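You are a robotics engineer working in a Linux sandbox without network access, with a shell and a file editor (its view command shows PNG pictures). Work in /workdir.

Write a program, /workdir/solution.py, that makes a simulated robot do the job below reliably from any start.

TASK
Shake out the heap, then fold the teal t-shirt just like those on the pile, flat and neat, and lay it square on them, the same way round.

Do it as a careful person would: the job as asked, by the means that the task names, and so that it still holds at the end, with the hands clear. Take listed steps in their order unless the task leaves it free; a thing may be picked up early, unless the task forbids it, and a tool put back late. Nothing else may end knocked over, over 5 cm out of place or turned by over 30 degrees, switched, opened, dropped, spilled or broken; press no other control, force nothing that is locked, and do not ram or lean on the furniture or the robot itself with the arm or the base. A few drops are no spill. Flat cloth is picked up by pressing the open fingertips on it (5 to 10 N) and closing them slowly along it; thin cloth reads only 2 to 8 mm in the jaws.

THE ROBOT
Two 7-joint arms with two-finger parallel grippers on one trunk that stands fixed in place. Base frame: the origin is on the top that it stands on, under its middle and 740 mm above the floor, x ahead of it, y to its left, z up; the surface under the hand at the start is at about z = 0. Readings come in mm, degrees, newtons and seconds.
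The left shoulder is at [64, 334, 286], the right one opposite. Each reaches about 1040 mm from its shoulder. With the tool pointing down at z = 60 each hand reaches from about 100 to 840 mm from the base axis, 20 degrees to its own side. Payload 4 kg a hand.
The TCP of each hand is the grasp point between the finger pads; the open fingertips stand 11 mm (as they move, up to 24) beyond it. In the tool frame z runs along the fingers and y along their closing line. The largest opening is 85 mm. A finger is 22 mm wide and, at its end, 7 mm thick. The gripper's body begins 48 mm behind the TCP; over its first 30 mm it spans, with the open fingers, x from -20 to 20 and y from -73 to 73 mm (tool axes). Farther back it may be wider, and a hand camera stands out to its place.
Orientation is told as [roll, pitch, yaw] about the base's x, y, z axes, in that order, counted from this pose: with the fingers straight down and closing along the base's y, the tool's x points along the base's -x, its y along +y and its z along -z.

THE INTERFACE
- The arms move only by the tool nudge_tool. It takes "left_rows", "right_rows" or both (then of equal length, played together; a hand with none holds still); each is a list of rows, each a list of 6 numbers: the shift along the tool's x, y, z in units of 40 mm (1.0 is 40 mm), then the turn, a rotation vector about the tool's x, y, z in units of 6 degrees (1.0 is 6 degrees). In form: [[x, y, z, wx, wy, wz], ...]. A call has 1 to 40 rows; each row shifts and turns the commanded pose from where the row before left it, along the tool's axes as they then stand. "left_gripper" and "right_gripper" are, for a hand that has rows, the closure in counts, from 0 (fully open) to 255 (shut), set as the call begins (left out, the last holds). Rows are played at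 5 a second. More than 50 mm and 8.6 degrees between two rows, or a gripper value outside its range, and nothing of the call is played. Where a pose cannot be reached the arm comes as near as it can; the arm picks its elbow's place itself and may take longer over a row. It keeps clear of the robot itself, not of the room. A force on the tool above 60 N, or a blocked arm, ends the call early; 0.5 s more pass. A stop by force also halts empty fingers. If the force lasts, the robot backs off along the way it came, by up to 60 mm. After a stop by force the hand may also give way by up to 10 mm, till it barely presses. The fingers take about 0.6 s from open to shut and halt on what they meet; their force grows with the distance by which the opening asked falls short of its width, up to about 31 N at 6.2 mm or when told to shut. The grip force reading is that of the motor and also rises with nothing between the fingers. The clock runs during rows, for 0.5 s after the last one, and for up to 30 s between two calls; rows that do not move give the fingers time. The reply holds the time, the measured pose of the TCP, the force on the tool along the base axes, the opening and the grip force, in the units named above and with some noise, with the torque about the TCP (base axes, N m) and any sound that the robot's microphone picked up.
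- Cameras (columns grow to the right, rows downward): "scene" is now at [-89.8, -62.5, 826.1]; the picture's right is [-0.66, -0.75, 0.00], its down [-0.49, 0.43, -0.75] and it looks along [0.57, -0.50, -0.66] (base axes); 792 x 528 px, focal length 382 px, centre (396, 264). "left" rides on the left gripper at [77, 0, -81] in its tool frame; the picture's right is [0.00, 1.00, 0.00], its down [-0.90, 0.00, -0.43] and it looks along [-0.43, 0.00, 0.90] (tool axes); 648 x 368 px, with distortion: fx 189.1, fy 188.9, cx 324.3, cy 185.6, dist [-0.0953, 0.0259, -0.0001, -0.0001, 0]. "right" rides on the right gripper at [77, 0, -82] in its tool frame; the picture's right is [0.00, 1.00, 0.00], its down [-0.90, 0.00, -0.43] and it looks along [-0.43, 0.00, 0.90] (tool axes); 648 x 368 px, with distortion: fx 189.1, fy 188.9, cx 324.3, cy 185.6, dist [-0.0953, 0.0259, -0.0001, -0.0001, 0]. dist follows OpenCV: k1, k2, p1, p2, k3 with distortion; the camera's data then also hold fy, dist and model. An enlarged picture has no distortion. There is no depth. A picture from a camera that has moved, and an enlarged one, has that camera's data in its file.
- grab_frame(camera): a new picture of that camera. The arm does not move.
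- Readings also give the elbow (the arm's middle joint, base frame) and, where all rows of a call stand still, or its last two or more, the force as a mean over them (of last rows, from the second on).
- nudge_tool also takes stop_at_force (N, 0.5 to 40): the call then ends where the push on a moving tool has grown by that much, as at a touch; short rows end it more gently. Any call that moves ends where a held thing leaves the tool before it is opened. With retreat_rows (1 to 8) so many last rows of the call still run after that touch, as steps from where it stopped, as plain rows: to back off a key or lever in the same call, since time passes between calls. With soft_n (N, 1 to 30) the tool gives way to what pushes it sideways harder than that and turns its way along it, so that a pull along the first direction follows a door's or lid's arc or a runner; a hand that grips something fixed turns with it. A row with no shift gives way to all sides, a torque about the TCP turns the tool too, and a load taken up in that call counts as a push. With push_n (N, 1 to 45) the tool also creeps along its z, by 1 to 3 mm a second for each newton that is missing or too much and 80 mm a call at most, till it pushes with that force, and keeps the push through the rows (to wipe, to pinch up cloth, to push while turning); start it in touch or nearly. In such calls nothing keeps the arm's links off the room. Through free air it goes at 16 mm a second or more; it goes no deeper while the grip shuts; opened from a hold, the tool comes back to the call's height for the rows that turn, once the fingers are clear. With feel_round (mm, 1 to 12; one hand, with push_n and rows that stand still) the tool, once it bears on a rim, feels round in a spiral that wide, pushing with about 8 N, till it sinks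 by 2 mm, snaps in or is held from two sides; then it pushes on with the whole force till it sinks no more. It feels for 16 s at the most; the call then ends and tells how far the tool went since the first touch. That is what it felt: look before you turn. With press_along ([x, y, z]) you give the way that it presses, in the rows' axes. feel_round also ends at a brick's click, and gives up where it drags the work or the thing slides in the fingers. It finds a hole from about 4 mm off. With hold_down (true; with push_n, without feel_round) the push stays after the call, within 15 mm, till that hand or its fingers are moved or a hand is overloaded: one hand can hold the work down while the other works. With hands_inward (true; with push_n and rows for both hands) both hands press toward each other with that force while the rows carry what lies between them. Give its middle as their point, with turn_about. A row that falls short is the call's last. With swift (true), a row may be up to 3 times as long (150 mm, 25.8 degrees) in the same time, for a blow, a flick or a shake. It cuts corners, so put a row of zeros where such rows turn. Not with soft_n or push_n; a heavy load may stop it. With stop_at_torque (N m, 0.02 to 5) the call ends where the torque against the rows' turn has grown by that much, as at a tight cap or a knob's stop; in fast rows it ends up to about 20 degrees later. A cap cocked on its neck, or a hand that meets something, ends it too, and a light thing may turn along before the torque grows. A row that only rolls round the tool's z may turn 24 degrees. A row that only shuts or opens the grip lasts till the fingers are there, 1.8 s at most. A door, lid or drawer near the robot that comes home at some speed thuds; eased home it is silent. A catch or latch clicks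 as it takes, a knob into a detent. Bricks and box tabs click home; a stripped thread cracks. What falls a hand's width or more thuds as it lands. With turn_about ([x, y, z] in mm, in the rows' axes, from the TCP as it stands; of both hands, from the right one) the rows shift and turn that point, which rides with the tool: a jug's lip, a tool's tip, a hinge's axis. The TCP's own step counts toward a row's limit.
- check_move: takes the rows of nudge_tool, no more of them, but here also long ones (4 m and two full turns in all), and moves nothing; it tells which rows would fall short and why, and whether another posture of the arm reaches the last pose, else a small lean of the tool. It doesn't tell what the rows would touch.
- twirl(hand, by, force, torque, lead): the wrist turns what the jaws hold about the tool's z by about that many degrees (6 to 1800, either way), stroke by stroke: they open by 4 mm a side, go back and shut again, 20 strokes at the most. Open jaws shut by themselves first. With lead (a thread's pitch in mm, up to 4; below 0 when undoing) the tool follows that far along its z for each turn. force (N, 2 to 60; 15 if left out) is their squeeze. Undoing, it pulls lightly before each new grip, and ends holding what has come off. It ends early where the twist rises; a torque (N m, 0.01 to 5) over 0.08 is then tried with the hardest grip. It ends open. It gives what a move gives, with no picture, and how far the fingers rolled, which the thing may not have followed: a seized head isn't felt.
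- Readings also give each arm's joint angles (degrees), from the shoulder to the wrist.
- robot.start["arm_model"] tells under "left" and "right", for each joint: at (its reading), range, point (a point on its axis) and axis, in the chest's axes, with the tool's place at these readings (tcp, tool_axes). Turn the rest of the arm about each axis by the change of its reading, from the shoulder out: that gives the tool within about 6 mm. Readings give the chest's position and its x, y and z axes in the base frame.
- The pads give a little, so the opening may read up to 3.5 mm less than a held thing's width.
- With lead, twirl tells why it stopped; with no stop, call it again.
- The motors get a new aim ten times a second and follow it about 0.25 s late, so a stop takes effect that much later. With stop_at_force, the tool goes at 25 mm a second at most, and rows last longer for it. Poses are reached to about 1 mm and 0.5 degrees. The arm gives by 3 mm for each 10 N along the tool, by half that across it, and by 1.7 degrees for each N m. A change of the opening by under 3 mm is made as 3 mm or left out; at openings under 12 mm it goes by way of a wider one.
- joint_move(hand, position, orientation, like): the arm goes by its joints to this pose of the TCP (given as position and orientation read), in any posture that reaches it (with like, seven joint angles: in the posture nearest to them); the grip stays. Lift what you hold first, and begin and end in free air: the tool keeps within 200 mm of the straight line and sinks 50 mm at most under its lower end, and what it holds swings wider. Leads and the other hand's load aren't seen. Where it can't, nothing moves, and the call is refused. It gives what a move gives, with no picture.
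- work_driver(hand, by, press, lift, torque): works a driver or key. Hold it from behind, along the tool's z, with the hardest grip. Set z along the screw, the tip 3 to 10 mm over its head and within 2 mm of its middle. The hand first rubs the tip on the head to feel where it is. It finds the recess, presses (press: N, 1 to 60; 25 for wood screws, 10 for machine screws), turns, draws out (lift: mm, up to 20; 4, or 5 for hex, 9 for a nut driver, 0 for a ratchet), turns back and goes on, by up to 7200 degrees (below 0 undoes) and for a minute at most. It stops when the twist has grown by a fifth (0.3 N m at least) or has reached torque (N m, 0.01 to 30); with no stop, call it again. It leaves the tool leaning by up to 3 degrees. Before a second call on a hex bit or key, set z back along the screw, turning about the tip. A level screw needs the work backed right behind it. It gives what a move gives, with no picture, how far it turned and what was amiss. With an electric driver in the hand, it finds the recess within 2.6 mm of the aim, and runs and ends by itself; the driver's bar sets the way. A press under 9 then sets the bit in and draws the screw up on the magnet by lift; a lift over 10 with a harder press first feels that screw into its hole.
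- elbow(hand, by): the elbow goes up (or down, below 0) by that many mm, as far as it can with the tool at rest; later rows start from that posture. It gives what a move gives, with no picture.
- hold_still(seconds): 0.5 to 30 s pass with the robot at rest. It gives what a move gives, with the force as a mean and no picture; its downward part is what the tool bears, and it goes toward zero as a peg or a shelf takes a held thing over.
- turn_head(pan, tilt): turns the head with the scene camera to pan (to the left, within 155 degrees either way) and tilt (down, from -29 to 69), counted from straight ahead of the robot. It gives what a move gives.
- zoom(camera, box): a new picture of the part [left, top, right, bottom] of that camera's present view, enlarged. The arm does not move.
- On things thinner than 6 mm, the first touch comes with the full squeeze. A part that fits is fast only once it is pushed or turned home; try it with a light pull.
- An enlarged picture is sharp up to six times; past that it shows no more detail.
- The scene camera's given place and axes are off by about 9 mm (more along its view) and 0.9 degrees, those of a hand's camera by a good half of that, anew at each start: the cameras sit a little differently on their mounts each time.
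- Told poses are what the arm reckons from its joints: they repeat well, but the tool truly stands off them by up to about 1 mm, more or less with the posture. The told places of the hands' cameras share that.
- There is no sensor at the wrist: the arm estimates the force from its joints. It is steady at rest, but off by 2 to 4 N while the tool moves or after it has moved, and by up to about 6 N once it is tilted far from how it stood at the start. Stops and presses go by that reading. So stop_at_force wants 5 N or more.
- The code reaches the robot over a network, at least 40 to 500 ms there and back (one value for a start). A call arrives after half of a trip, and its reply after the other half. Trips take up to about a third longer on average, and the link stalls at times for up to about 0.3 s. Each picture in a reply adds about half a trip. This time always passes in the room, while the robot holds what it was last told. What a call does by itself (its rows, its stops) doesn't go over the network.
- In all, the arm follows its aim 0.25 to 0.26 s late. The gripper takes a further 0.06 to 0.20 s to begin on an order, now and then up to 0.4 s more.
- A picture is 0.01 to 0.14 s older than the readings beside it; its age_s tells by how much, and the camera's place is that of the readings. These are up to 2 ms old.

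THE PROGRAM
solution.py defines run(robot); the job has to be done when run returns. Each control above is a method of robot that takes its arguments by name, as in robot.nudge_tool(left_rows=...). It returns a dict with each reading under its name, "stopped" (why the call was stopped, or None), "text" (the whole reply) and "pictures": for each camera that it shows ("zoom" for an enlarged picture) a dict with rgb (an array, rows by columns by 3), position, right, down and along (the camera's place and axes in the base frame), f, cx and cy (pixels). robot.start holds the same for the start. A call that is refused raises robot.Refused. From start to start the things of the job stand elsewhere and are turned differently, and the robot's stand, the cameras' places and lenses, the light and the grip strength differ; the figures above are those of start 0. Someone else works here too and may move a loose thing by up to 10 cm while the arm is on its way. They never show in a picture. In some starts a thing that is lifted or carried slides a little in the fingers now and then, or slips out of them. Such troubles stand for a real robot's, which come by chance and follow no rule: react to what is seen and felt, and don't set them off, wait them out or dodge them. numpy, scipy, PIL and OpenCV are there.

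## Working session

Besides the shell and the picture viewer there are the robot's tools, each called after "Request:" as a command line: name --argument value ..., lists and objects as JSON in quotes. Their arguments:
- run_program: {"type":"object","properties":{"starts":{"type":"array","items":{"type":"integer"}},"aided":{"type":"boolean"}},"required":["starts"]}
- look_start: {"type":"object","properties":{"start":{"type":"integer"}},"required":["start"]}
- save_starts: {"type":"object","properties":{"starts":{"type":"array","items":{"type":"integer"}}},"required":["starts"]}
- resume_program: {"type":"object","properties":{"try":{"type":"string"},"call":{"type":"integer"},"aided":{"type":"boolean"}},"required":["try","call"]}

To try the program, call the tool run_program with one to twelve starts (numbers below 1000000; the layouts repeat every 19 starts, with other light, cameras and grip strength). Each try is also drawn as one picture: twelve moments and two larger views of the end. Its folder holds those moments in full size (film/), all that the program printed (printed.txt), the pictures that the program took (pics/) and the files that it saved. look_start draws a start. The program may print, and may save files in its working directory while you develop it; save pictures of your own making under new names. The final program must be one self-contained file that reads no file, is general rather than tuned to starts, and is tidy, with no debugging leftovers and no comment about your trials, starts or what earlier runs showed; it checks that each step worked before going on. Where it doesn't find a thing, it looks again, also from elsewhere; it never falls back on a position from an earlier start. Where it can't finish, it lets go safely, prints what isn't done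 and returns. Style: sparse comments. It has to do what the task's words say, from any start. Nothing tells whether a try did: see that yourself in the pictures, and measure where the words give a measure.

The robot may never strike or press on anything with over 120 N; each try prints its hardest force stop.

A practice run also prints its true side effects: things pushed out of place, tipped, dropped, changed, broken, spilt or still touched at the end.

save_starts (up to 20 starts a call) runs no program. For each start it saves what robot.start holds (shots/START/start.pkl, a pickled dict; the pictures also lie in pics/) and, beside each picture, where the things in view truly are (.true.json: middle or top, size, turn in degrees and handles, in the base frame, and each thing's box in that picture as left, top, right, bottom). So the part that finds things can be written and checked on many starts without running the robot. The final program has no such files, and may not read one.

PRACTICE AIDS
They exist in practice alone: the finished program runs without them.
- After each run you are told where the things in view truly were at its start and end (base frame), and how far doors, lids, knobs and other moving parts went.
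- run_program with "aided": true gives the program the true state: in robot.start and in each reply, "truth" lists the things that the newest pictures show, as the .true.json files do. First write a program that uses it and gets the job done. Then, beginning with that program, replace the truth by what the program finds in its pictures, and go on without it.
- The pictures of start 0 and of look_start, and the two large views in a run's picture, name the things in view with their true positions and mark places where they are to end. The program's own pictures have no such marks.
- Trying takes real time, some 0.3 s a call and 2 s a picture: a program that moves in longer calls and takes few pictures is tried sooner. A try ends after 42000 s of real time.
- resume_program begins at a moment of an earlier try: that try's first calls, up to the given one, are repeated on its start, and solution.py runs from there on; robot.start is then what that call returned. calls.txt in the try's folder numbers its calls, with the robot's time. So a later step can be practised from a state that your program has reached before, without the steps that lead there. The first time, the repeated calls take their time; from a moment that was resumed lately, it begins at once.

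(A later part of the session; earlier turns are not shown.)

View /workdir/v/a.png

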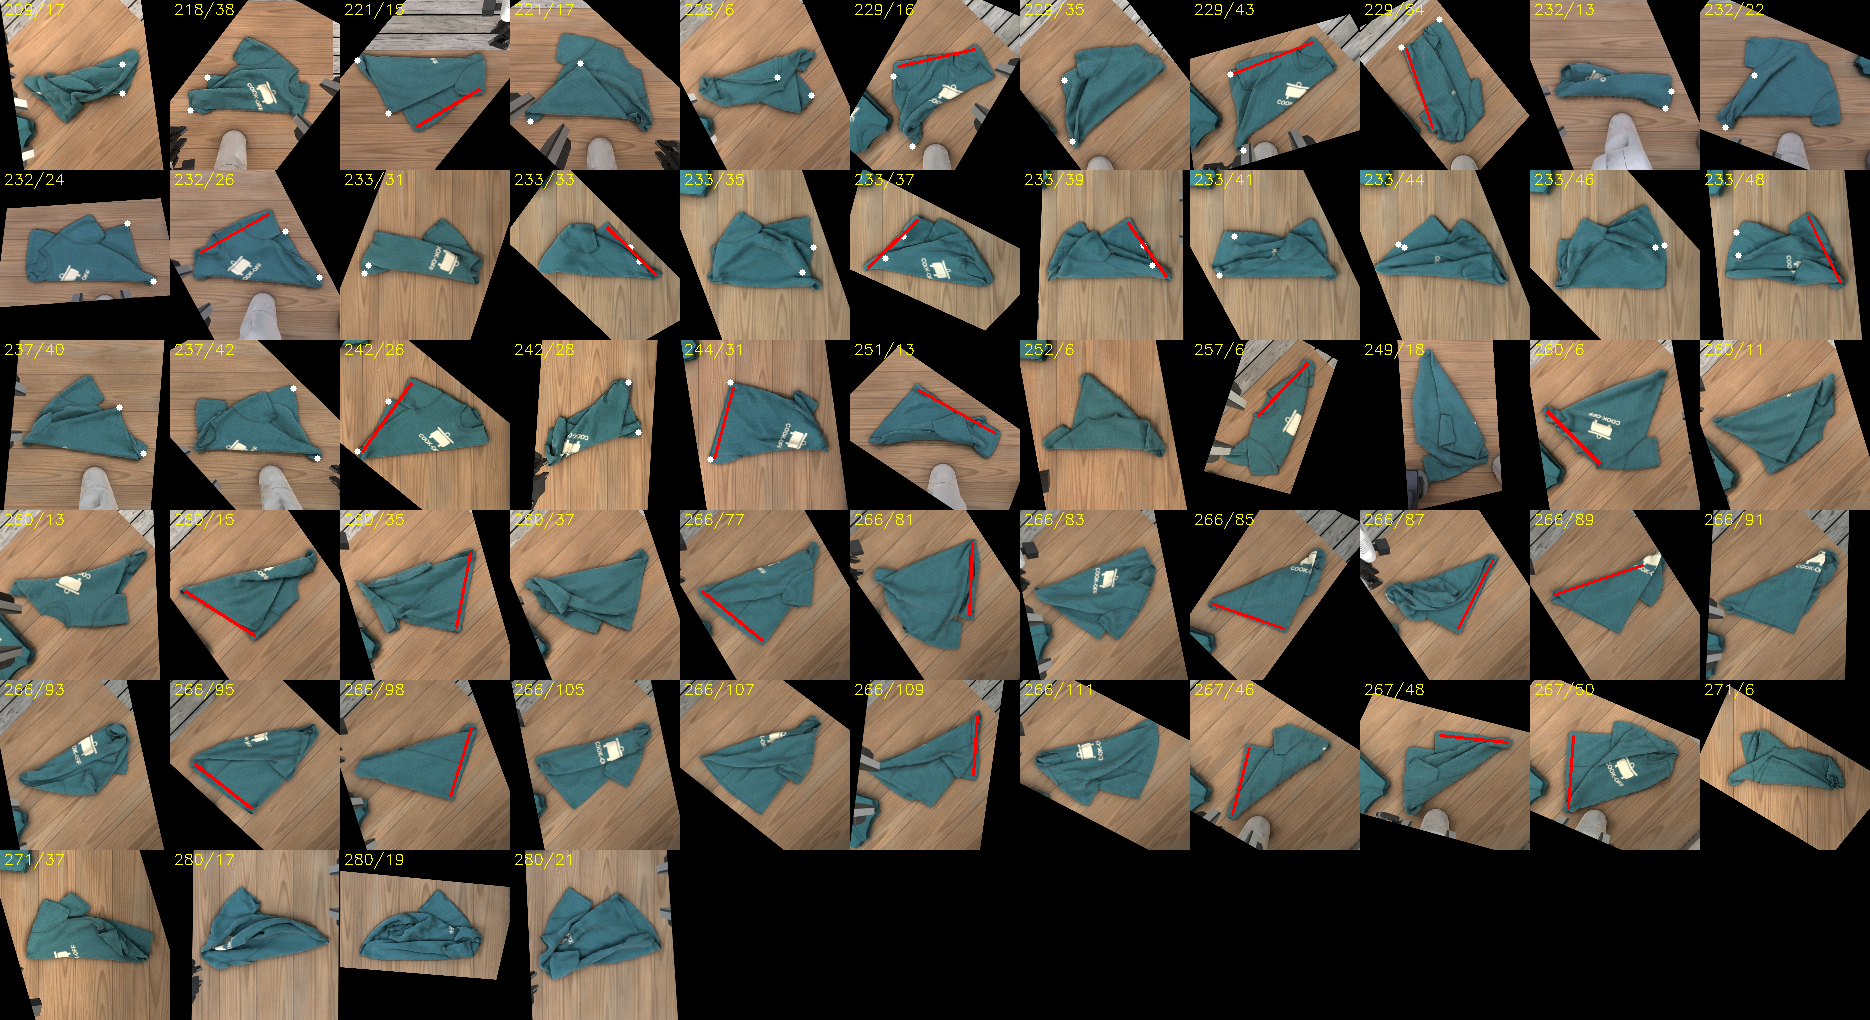

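```bash
cd /workdir; ls; wc -l src/*.py; cat mk.sh; cat src/g_job.py
```

```text
__pycache__
an.pkl
an.py
an2.py
co.py
cr.py
dbg.py
ed.py
en.py
exp.py
exp_full.py
fin.py
fl.py
fm.py
hm.py
kin0.py
lay.py
lg.sh
lib0.py
lk.py
mk.sh
nk.py
offl.py
old
pat_base.py
pics
piles.pkl
pk.py
rd.py
rooms.pkl
runs
seq.sh
sf.py
sheet.py
shots
sites.pkl
sites_old.pkl
sn.py
solution.py
sp.py
src
st.py
start0
t1.py
t2.py
t3.py
t4.py
t5.py
t6.py
t7.py
t8.py
t9.py
t_c.py
t_chk.py
t_hem.py
t_hm.py
t_near.py
t_pat.py
t_pile.py
t_pol.py
t_put.py
t_side.py
t_side2.py
t_sites.py
t_smoke.py
t_trail.py
t_trail2.py
t_why.py
tg.py
tz.py
v
vis.py
  200 src/a_kin.py
  376 src/b_plan.py
  208 src/c_see.py
  275 src/d_moves.py
  230 src/e_rig.py
  183 src/f_shape.py
  443 src/g_job.py
 1915 total
#!/bin/bash
cd /workdir; rm -f /tmp/claim_* v/a.png; cat src/[a-y]_*.py dbg.py exp.py > solution.py; python3 -m py_compile solution.py; date


PILE_HEIGHT = 42.0
HEM_HALF = 73.0
ROUGH = (60, 35, 9)
DOUBT = 2.0
ROUNDS, ROBOT_TIME, WALL_TIME = 16, 6000.0, 30000.0


class Job:
    def __init__(self, robot):
        self.rig = Rig(robot)
        self.plan = self.rig.plan
        self.mounts = {camera: np.zeros(6) for camera in ("scene",) + HANDS}
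        self.wood, self.close_views = {}, []
        self.sites = self.size = self.sight = self.wide = None
        self.grace = 0

    def view(self, camera, picture=None):
        picture = picture or self.rig.call("grab_frame", camera=camera)["pictures"][camera]
        return View(picture, camera, self.mounts, robot_balls(self.plan.arms, {h: self.rig.joints(h) for h in HANDS}, camera))

    def learn_wood(self, view):
        grid = Grid(view.frame()[0], 600, 6.0)
        rgb, seen = view.top(grid)
        tint, where = tints(rgb), seen & (self.plan.room.inside(grid.xy) > 20)
        if where.sum() > 500:
            self.wood[view.camera] = wood_tint(tint, where)
        return self.wood[view.camera]

    def look_round(self):
        """Finds the table with the head's camera; the head turns back only as far as the walls leave room."""
        def glance(pan):
            self.rig.call("turn_head", pan=pan, tilt=62)
            return self.view("scene")

        views = [self.view("scene", self.rig.robot.start["pictures"]["scene"])] + [glance(pan) for pan in (-70, 0, 70)]
        room = find_table(views)
        for side in (1, -1):
            pans = side * np.arange(70, 146, 5)
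            front = heading(np.radians(pans))
            free = np.minimum(*[room.from_wall(HEAD[:2] + 105 * front + s * 45 * left_of(front)) for s in (1, -1)]) > 20
            far = pans[max(np.cumprod(free).sum() - 1, 0)]
            if abs(far) > 100:
                views.append(glance(int(far)))
        self.rig.call("turn_head", pan=0, tilt=62)
        return views

    def teal_places(self, views):
        grid = Grid((0, 0), 1100, 6.0)
        teal = sum(is_teal(tints(v.top(grid, 20)[0]), self.learn_wood(v)) for v in views) * (self.plan.room.inside(grid.xy) > 0) > 0
        _, _, stats, centres = cv2.connectedComponentsWithStats(cv2.morphologyEx(teal.astype(np.uint8), cv2.MORPH_OPEN, disc(1)))
        return [grid.origin + grid.cell * c[::-1] for s, c in zip(stats[1:], centres[1:]) if s[cv2.CC_STAT_AREA] * grid.cell ** 2 > 3000]

    def overlook(self, points, hands=HANDS):
        """Brings a hand's camera over the points; gives its picture."""
        rig, points = self.rig, at(points, 0)
        for cost, q, eye, hand in sorted((self.plan.viewpoint(h, rig.joints(h), points) + (h,) for h in hands), key=lambda o: o[0]):
            other = OTHER[hand]
            try:
                rig.arrange({hand: q, other: self.plan.aside(other, rig.joints(other), self.plan.arms[hand].balls(q)[None], (eye, points))})
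            except Failed:
                continue
            return self.view(hand)
        raise Failed("no camera could be brought over the table")

    def enlarge(self, view, points):
        uv, (h, w) = view.project(points), view.rgb.shape[:2]
        low, high = np.maximum(uv.min(0) - 14, 0), np.minimum(uv.max(0) + 14, (w, h))
        box = [int(c) for c in np.r_[low, high]]
        return self.view(view.camera, self.rig.call("zoom", camera=view.camera, box=box)["pictures"]["zoom"])

    def look(self, points, z, pile=False, hands=HANDS):
        """The shirt (or the pile), expected within the points, from above."""
        for _ in range(3):
            wide = self.overlook(points, hands)
            wood, middle = self.learn_wood(wide), points.mean(0)
            rough = Sight(wide, wood, self.plan.room, middle, z, middle if pile else None, 600, 4.0)
            points = dense(rough.outline, 40)
            if norm(rough.middle - wide.frame()[0][:2]) < 230 and rough.blind.mean() < 0.1:
                break
        self.wide, close = wide, self.enlarge(wide, at(rough.outline, z))
        self.close_views.append(close)
        return Sight(close, wood, self.plan.room, rough.middle, z, rough.middle if pile else None)

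    def spots(self):
        """Places round the robot to look at for what is not found."""
        return [p for p in ring(np.zeros(2), 430)[::2] if self.plan.room.inside(p) > 50]

    def seek(self, middle, reach, z, pile=False):
        for place in [middle] + sorted(self.spots(), key=lambda p: norm(p - middle)):
            with contextlib.suppress(LookupError, Failed):
                return self.look(ring(place, reach), z, pile)
        raise Lost("the pile was not found" if pile else "the shirt was not found")

    def teal_things(self, views):
        sights = []
        for spot in [None] + self.spots():
            if spot is not None:
                with contextlib.suppress(Failed):
                    views.append(self.overlook(ring(spot, 200)))
            for place in self.teal_places(views):
                with contextlib.suppress(LookupError, Failed):
                    if all(s.inset(place) < -40 for s in sights):
                        sight = self.look(ring(place, 150), PILE_HEIGHT, True)
                        sights += [sight] * all(s.inset(sight.middle) < 0 for s in sights)
            if len(sights) > 1:
                return sights
        raise Failed("the heap and the pile were not both found")

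    def survey(self):
        views = self.look_round()
        self.plan.room = find_table(views)
        calibrate(views, self.plan.room, self.mounts)
        self.plan.room = room = find_table(views)
        sights = self.teal_things(views)
        fits = [as_stack(s, PILE_HEIGHT) for s in sights]
        order = np.argsort([fit.misfit + 10 * (s.inked < 1000) for s, fit in zip(sights, fits)])
        room.pile, heap = fits[order[0]], sights[order[1]]
        self.sites = best_sites(self.plan, heap.middle)
        bare = self.sites[0][1].world(200, 0)
        for hand in HANDS:
            with contextlib.suppress(Failed):
                wide = self.overlook(ring(bare, 200), [hand])
                self.learn_wood(wide)
                self.close_views.append(self.enlarge(wide, at(ring(bare, 260), 0)))
        calibrate(views + self.close_views, room, self.mounts)
        self.find_pile()
        self.size = np.array([room.pile.length - 2, room.pile.width + 8])
        self.find(heap.middle, 150, 15)

    def find_pile(self):
        """Looks where the pile is now; a sight that is not of the pile alone is passed over."""
        room = self.plan.room
        for _ in range(2):
            pile = as_stack(self.seek(room.pile.middle, 150, PILE_HEIGHT, True), PILE_HEIGHT)
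            if max(abs(pile.length - room.pile.length), abs(pile.width - room.pile.width)) < 25:
                room.pile = pile
                return

    def pile_left(self):
        """Whether the last wide picture shows bare table where the pile was."""
        pile, grid = self.plan.room.pile, Grid(self.plan.room.pile.middle, 160, 4.0)
        rgb, seen = self.wide.top(grid, pile.height)
        there = seen & (pile.distance(grid.xy) < -12)
        return (is_wood(tints(rgb), self.wood[self.wide.camera]) & there).sum() * grid.cell ** 2 > 2500

    def find(self, middle, reach=260, z=8):
        self.sight = self.seek(middle, reach, z)
        if self.pile_left():
            before = self.plan.room.pile.middle
            self.find_pile()
            if norm(self.plan.room.pile.middle - before) > 15:
                self.sites = best_sites(self.plan, middle)
                self.sight = self.seek(middle, reach, z)

    def choose(self, options):
        """The best plan among options (cost, goals) that the arms can follow, or None."""
        return best_of(self.plan, sorted(options, key=lambda o: o[0]))

    def first_plan(self, choices):
        """The best plan from the first of the choices (each a list of goals) that has one, or None."""
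        plans = (self.choose([(0.3 * float(self.plan.strain(goals)), goals) for goals in 2 * choice]) for choice in choices)
        return next(filter(None, plans), None)

    def connect(self, ways, drop):
        """The best plan that joins one of the ways (cost, first keys, last keys) through the air: a likely one, else any."""
        ways = sorted(ways, key=lambda w: w[0] + 0.5 * float(self.plan.strain(w[1]) + self.plan.strain(w[2])) + wringing(*w[1:]))
        others = sorted(ways[5:], key=lambda w: w[0] + 6 * self.plan.rng.random())
        for some in (ways[:5], [w for w in others[:6] if w[0] < ways[0][0] + 6]):
            plan = self.choose([(cost + 0.3 * strain, goals) for cost, start, end in some for strain, goals in bridges(self.plan, start, end, drop)])
            if plan:
                return plan

    def carry(self, ways, drop, jaws):
        """Takes the shirt along one of the ways and looks at it again. False if there is no way."""
        plan = self.connect(ways, drop)
        if plan:
            last = len(next(iter(ways[0][2].values())))
            done = self.rig.perform(plan, jaws, -last)
            self.find(np.mean([s.tips[-6:-2, :2] for s in plan.values()], (0, 1)) if done else self.sight.middle)
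        return bool(plan)

    def trail(self, holds=None):
        """Lifts the shirt by a tip (or one of the holds: cost, key, way on), shakes it and trails it out on the table."""
        plan, ways = self.plan, []
        holds = holds or [(12 * share, Key(at(point + 16 * inward, 0), bearing(inward) + np.pi / 2, ROUGH), 34 * inward) for point, inward, share in self.sight.tips()]
        for hand in HANDS:
            lines = trail_lines(plan, hand, self.sites[0][1])
            for merit, key, way in holds:
                start = {hand: taking(key) + [Key(key.tip + at(way, 330), key.yaw, FREE, 300.0)]}
                ways += [(cost + merit + plan.rng.random(), start, {hand: trailing(line)}) for cost, line in lines]
        return self.carry(ways, 500, 45)

    def stretch(self):
        """Lifts the shirt by two far tips and lays it down between them."""
        tips = self.sight.tips()
        if len(tips) < 2:
            return False
        a, b = min(itertools.product(tips, tips), key=lambda t: 10 * (t[0][2] + t[1][2]) - norm(t[0][0] - t[1][0]) / 40)
        span, across = norm(a[0] - b[0]) - 30, bearing(a[0] - b[0]) + np.pi / 2
        if span < 340:
            return False
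        keys, ways = [Key(at(p + 16 * inward, 0), bearing(inward) + np.pi / 2, ROUGH) for p, inward, _ in (a, b)], []
        for pair in PAIRS:
            for cost, place in spread_places(self.plan, pair, span, self.sites[0][1]):
                ways += [(cost, {h: taking(k) + [Key(at(k.tip, 260), across + np.pi * round((k.yaw - across) / np.pi), LOOSE, 300.0)] for h, k in zip(hands, keys)},
                          both(pair, lambda s: spreading(place, s, span))) for hands in PAIRS]
        return self.carry(ways, 350, 45)

    def hang(self, frame, grips, flip):
        """Lifts the shirt by two points (u, v) of its frame, so that it hangs out, and lays it on a site, turned over or not."""
        way = left_of(grips[1] - grips[0])
        edge = Frame(grips.mean(0), bearing(way * np.sign(way @ ((230, 0) - grips[0]))))
        hold, mirror = frame.moved(*edge.origin, edge.angle), -1 if flip else 1
        span, drop = norm(way) + 3, edge.local(Pattern.EDGE)[:, 0].max() + 12
        points = dict(zip(np.sign(edge.local(grips)[:, 1]), frame.world(*grips.T)))
        landing = (Pattern.EDGE[::8] + 60 * heading(edge.angle)) * (1, mirror)
        starts = [min((both(pair, lambda s: lifting(hold, points[s], s, span, drop, reach)) for reach in (120, 0.62 * drop)), key=self.plan.strain) for pair in PAIRS]
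        ways = []
        for cost, site in self.sites:
            place = site.moved(edge.origin[0], mirror * edge.origin[1], mirror * edge.angle)
            ways += [(0.5 * (cost + crowding(self.plan, site, landing, -80, 10, 10)), start,
                      both(pair[::mirror], lambda s: laying(place, s, span, drop, 40 if flip else 5))) for pair, start in zip(PAIRS, starts)]
        return self.carry(ways, drop, 34)

    def hang_by_hem(self):
        """Hangs a shirt whose shape is not yet clear by what looks like its hem."""
        grips = self.sight.hem()
        if grips is None:
            return False
        way = left_of(grips[1] - grips[0])
        frame = Frame(grips.mean(0), bearing(way * np.sign(way @ (self.sight.middle - grips[0])))).moved(-12)
        return any(self.hang(frame, frame.local(grips), flip) for flip in (False, True))

    def edges(self, shape):
        """The edges that the shirt can be taken by, each with two grips (u, v): a side, "hem" or "shoulders"."""
        frame, found, hems = shape.frame, {}, []
        for s in (1, -1):
            (corner, hem), (_, sleeve) = self.sight.corners(frame, s)
            if norm(corner - OUTLINE[1] * (1, s)) < 50:
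                hems.append(hem)
                if norm(hem - sleeve) > 220:
                    found[s] = np.array([hem, sleeve])
        if len(hems) == 2:
            found["hem"] = np.array(hems)
        if shape.flaw(lambda u, v: (u > 372) & (abs(v) > 90)) < 25:
            found["shoulders"] = frame.local(np.array([self.sight.grip(frame.world(385, 135 * s), -heading(frame.angle), 14) for s in (1, -1)]))
        return found

    def rehang(self, shape, tried):
        """Hangs the shirt by the edge that leaves its flaws free to fall out."""
        flap, rumpled = shape.flaw(lambda u, v: u > 400) > 20, shape.flaw(lambda u, v: u < 230) > 22 or shape.creases > 11
        by_side = any(edge in (1, -1) for edge, _ in tried[-1:])
        costs = {s: 0.02 * min(shape.flaw(lambda u, v: v * s > 120), 80) + 2 * flap + 2.5 * (rumpled and by_side) for s in (1, -1)}
        costs.update(hem=1.0 if flap else 4.0, shoulders=1.5 + 4 * flap + 3 * (not rumpled))
        options = [(costs[edge] + 2.0 * (flip != shape.face_up) + 0.5 * flip + 1.2 * tried[-3:].count((edge, shape.face_up)), edge, grips, flip)
                   for edge, grips in self.edges(shape).items() for flip in (False, True)]
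        for _, edge, grips, flip in sorted(options, key=lambda o: o[0]):
            log(' try edge', {'hem': 2, 'shoulders': 3}.get(edge, edge), 'flip', flip)
            if self.hang(shape.frame, grips, flip):
                tried.append((edge, shape.face_up))
                return True
        return False

    def free_sleeve(self, shape):
        """Hangs the shirt by one side if the other sleeve is tucked in and the arms can do it."""
        edges = self.edges(shape)
        return any(s in edges and shape.tucked(-s) and self.hang(shape.frame, edges[s], False) for s in (1, -1))

    def foldable(self, frame):
        """Whether the shirt has room where it lies and the arms can fold and lift it there."""
        pile = self.plan.room.pile
        corners = [(s, *grip * (1, s)) for s in (1, -1) for _, grip in self.sight.corners(frame, s)]
        return (crowding(self.plan, frame, HULL, -5, 10, 0) <= 1
                and all(self.first_plan([[{h: side_folding(frame, s, u, v, 200 - v, 10)} for h in HANDS]]) for s, u, v in corners)
                and self.first_plan([[both(pair, lambda s: hem_folding(frame, s, pinch=(30, 45, 9))) for pair in PAIRS]])
                and self.connect([(0, *turning_over(pair, frame.moved(200), pile.fold, pile.height)) for pair in PAIRS] * 2, 230))

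    def spread(self):
        """Shakes the shirt out till it lies flat, face down, where it can be folded."""
        tried, last, touch_ups = [], None, 2
        for _ in range(24):
            shape = Pattern(self.sight) if self.sight.area > 75000 else None
            if shape and shape.match > 0.38:
                if last and not shape.face_up and shape.untidiness(max(len(tried) - 3, 0)) < 1:
                    if touch_ups and self.free_sleeve(shape):
                        touch_ups -= 1
                        continue
                    if self.foldable(shape.frame):
                        return shape
                if self.rehang(shape, tried):
                    last = self.rehang
                    continue
            moves = [self.stretch, self.trail] if last in (self.trail, self.rehang) else [self.trail, self.stretch]
            if last == self.stretch:
                moves.insert(0, self.hang_by_hem)
            last = next((move for move in moves if move()), None)
            if not last:
                self.find(self.sight.middle)
        raise Spoilt("the shirt could not be spread out flat")

    def turn_in(self, frame, side, corners, height):
        """Folds corners (u, v, where v is to end) over, with both hands if the arms allow it, else only the first."""
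        def first(pinch, further):
            return side_folding(frame, side, *np.subtract(corners[0], (0, 0, further)), height, pinch)

        together = [[{a: first(*how), b: side_folding(frame, side, *corner, height)} for a, b in PAIRS] for how in PINCHES.items() for corner in corners[1:]]
        plan = self.first_plan(together + [[{h: first(pinch, 14 + short)} for h in HANDS] for pinch, short in PINCHES.items()])
        if not plan:
            raise Spoilt("a side is out of reach")
        self.rig.perform(plan)

    def fold_sides(self, frame):
        """Folds both sides in, a little further at the hem, which will lie hidden. Gives the shirt's frame."""
        line = half = np.array([HEM_HALF, self.size[1] / 2])
        known = Pattern.EDGE[Pattern.EDGE[:, 1] < 60]
        for side, height in ((1, 10), (-1, 20)):
            for attempt in range(5):
                corners = []
                for (point, (u, v)), limit, flat, bend in zip(self.sight.corners(frame, side), line, (142, 232), (26, 42)):
                    if side * point[1] > limit + 28:
                        slack = (flat - side * v) / 2 if abs(flat - side * v) < 30 else 0
                        corners.append((u, side * v, 2 * limit + bend - side * v - slack))
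                if not corners or attempt == 4:
                    break
                self.turn_in(frame, side, corners, height)
                self.find(frame.world(210, 0))
                frame = self.sight.fit(frame, known)
            got = np.array([self.sight.side(frame, side, *zone) for zone in ((20, 130), (230, 360))])
            log('side', side, 'line', line, 'got', got, 'moves', attempt)
            if corners or (np.abs(got - line - (3, 0)) > (21, 14)).any():
                raise Spoilt("a side did not fold straight")
            line = half - (got - half - (3, 0)) / 2 - (0, 2)
            known = np.vstack([known[known[:, 1] > -60], dense(np.stack([(75, 295), got], -1))])
        return frame

    def fold_hem(self, angle):
        """Folds the hem up toward the collar."""
        for _ in range(4):
            strip = as_stack(self.sight, 20, angle)
            if strip.length < 0.9 * LENGTH:
                return
            sides = [self.sight.side(strip.fold, s, 10, 70) for s in (1, -1)]
            hem, end = strip.fold.moved(0, (sides[0] - sides[1]) / 2), 2 * (strip.length - self.size[0]) - 56
            log('strip', strip.length, strip.width, strip.misfit, strip.stray, 'sides', sides, 'end', end)
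            plan = self.first_plan([both(pair, lambda s: hem_folding(hem, s, max(sum(sides) - 44, 105), end, pinch)) for pair in PAIRS] for pinch in PINCHES)
            if plan:
                done = self.rig.perform(plan)
                self.find(strip.world(-110, 0) if done else strip.middle, 200 if done else 260, 18)
        raise Spoilt("the hem could not be folded up")

    def packet(self, angle):
        """The folded shirt as last seen; it lies face down."""
        packet = as_stack(self.sight, 35, angle)
        log('packet', packet.length, packet.width, packet.misfit, packet.stray)
        if (np.abs((packet.length, packet.width + 4) - self.size) > np.add((10, 14), self.grace)).any() or packet.stray > 11 + self.grace:
            raise Spoilt("the shirt did not fold up neatly")
        return packet

    def put_on_pile(self, packet):
        """Lifts the folded shirt by its fold and lays it on the pile, face up. True if all went as planned."""
        self.find_pile()
        pile = self.plan.room.pile
        goal = pile.fold.moved((pile.length - packet.length) / 2 + 14)
        for attempt in range(3):
            plan = self.connect([(0, *turning_over(pair, packet.fold, goal, pile.height)) for pair in PAIRS] * 2, 230)
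            if plan:
                return self.rig.perform(plan, 44, -7, or_back=True)
        raise Spoilt("the pile is out of reach")

    def pat_flat(self):
        plan = self.first_plan([[{h: patting(self.plan.room.pile)} for h in HANDS]])
        log('pat', bool(plan))
        if plan:
            self.rig.touch(plan, 34)

    def fold_and_lay(self):
        angle = self.fold_sides(self.spread().frame).angle
        self.fold_hem(angle)
        for _ in range(3):
            if self.put_on_pile(self.packet(angle)):
                return self.pat_flat()
            self.find(self.sight.middle, 200, 18)
        raise Spoilt("the folded shirt could not be lifted")

    def faults(self):
        """What may be amiss with the shirt on the pile, each with how far it is over its limit (in mm or the like)."""
        pile = self.plan.room.pile
        top, frame = self.seek(pile.middle, 150, pile.height + 16, True), Frame(pile.middle, pile.angle)
        if top.inset(pile.middle) < 40 or not top.inked:
            return {"it does not lie face up on the pile": np.inf}
        (u, v), ink = frame.local(top.outline).T, frame.local(top.grid.xy[top.ink]).mean(0)
        bulges = [out.max() - np.median(out[(out > 0) & (np.abs(along) < 65)]) for out, along in ((v, u), (-v, u), (-u, v))]
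        log('final L %.0f W %.0f u %.0f %.0f v %.0f %.0f' % (np.ptp(u), np.ptp(v), u.min(), u.max(), v.min(), v.max()), 'bulges', np.array(bulges), 'ink %.2f' % (top.inked / pile.inked), ink, 'pile', pile.ink, 'collar', top.collar(pile), 'creases %.1f' % top.creases(frame, -95, 35, 72))
        return {"it is larger than those on the pile": max(np.ptp(u) - pile.length - 3, np.ptp(v) - pile.width) - 25,
                "it is not square on the pile": max(np.abs(u).max() - pile.length / 2, np.abs(v).max() - pile.width / 2) - 24,
                "something sticks out": max(bulges) - 14,
                "it lies askew": 2 * (abs(np.degrees(top.slant(pile.angle))) - 7),
                "its collar is not in the middle": max(abs(ink[1] - pile.ink[1]), abs(top.collar(pile))) - 18,
                "its collar is rolled under": pile.length / 2 - 1 - np.mean([u[v * s > 0].max() for s in (1, -1)]),
                "its collar does not lie on that of the pile": pile.ink[0] - 1 - ink[0],
                "its front is not smooth": max(63 - 100 * top.inked / pile.inked, top.creases(frame, -95, 35, 72) - 10.5)}

    def take_back(self):
        """Lifts the shirt off the pile and trails it out on the table."""
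        pile = self.plan.room.pile
        for u in (-50, -110, -170):
            point = at(pile.world(u, 0), pile.height + 4)
            with contextlib.suppress(Lost):
                if self.trail([(0, Key(point, pile.angle + turn, ROUGH), np.zeros(2)) for turn in (0, np.pi / 2)]):
                    return self.find_pile()
        raise Lost("the shirt could not be taken up again")

    def work(self):
        """Does the job, anew as long as the result is not surely neat and there is time. Gives what is left amiss."""
        begun = time.time()
        self.survey()
        for turn in itertools.count(1):
            on_table = False
            try:
                self.fold_and_lay()
                faults = self.faults()
            except (Spoilt, Lost) as trouble:
                faults, on_table = {str(trouble): np.inf}, isinstance(trouble, Spoilt)
            log('FAULTS', [what for what, by in faults.items() if by > -DOUBT])
            spent = max(turn / ROUNDS, self.rig.now["time_s"] / ROBOT_TIME, (time.time() - begun) / WALL_TIME)
            # The less time is left, the less a nearly neat fold is worth undoing.
            self.grace = 12 * max(spent - 0.4, 0)
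            if max(faults.values()) <= self.grace - DOUBT or spent >= 1:
                return [what for what, by in faults.items() if by > 0]
            if not on_table:
                self.take_back()


def run(robot):
    job = Job(robot)
    try:
        faults = job.work()
    except (Failed, robot.Refused) as failure:
        faults = [str(failure)]
        job.rig.release()
    print("Not done: " + "; ".join(faults) if faults else "The shirt lies folded on the pile.")
```

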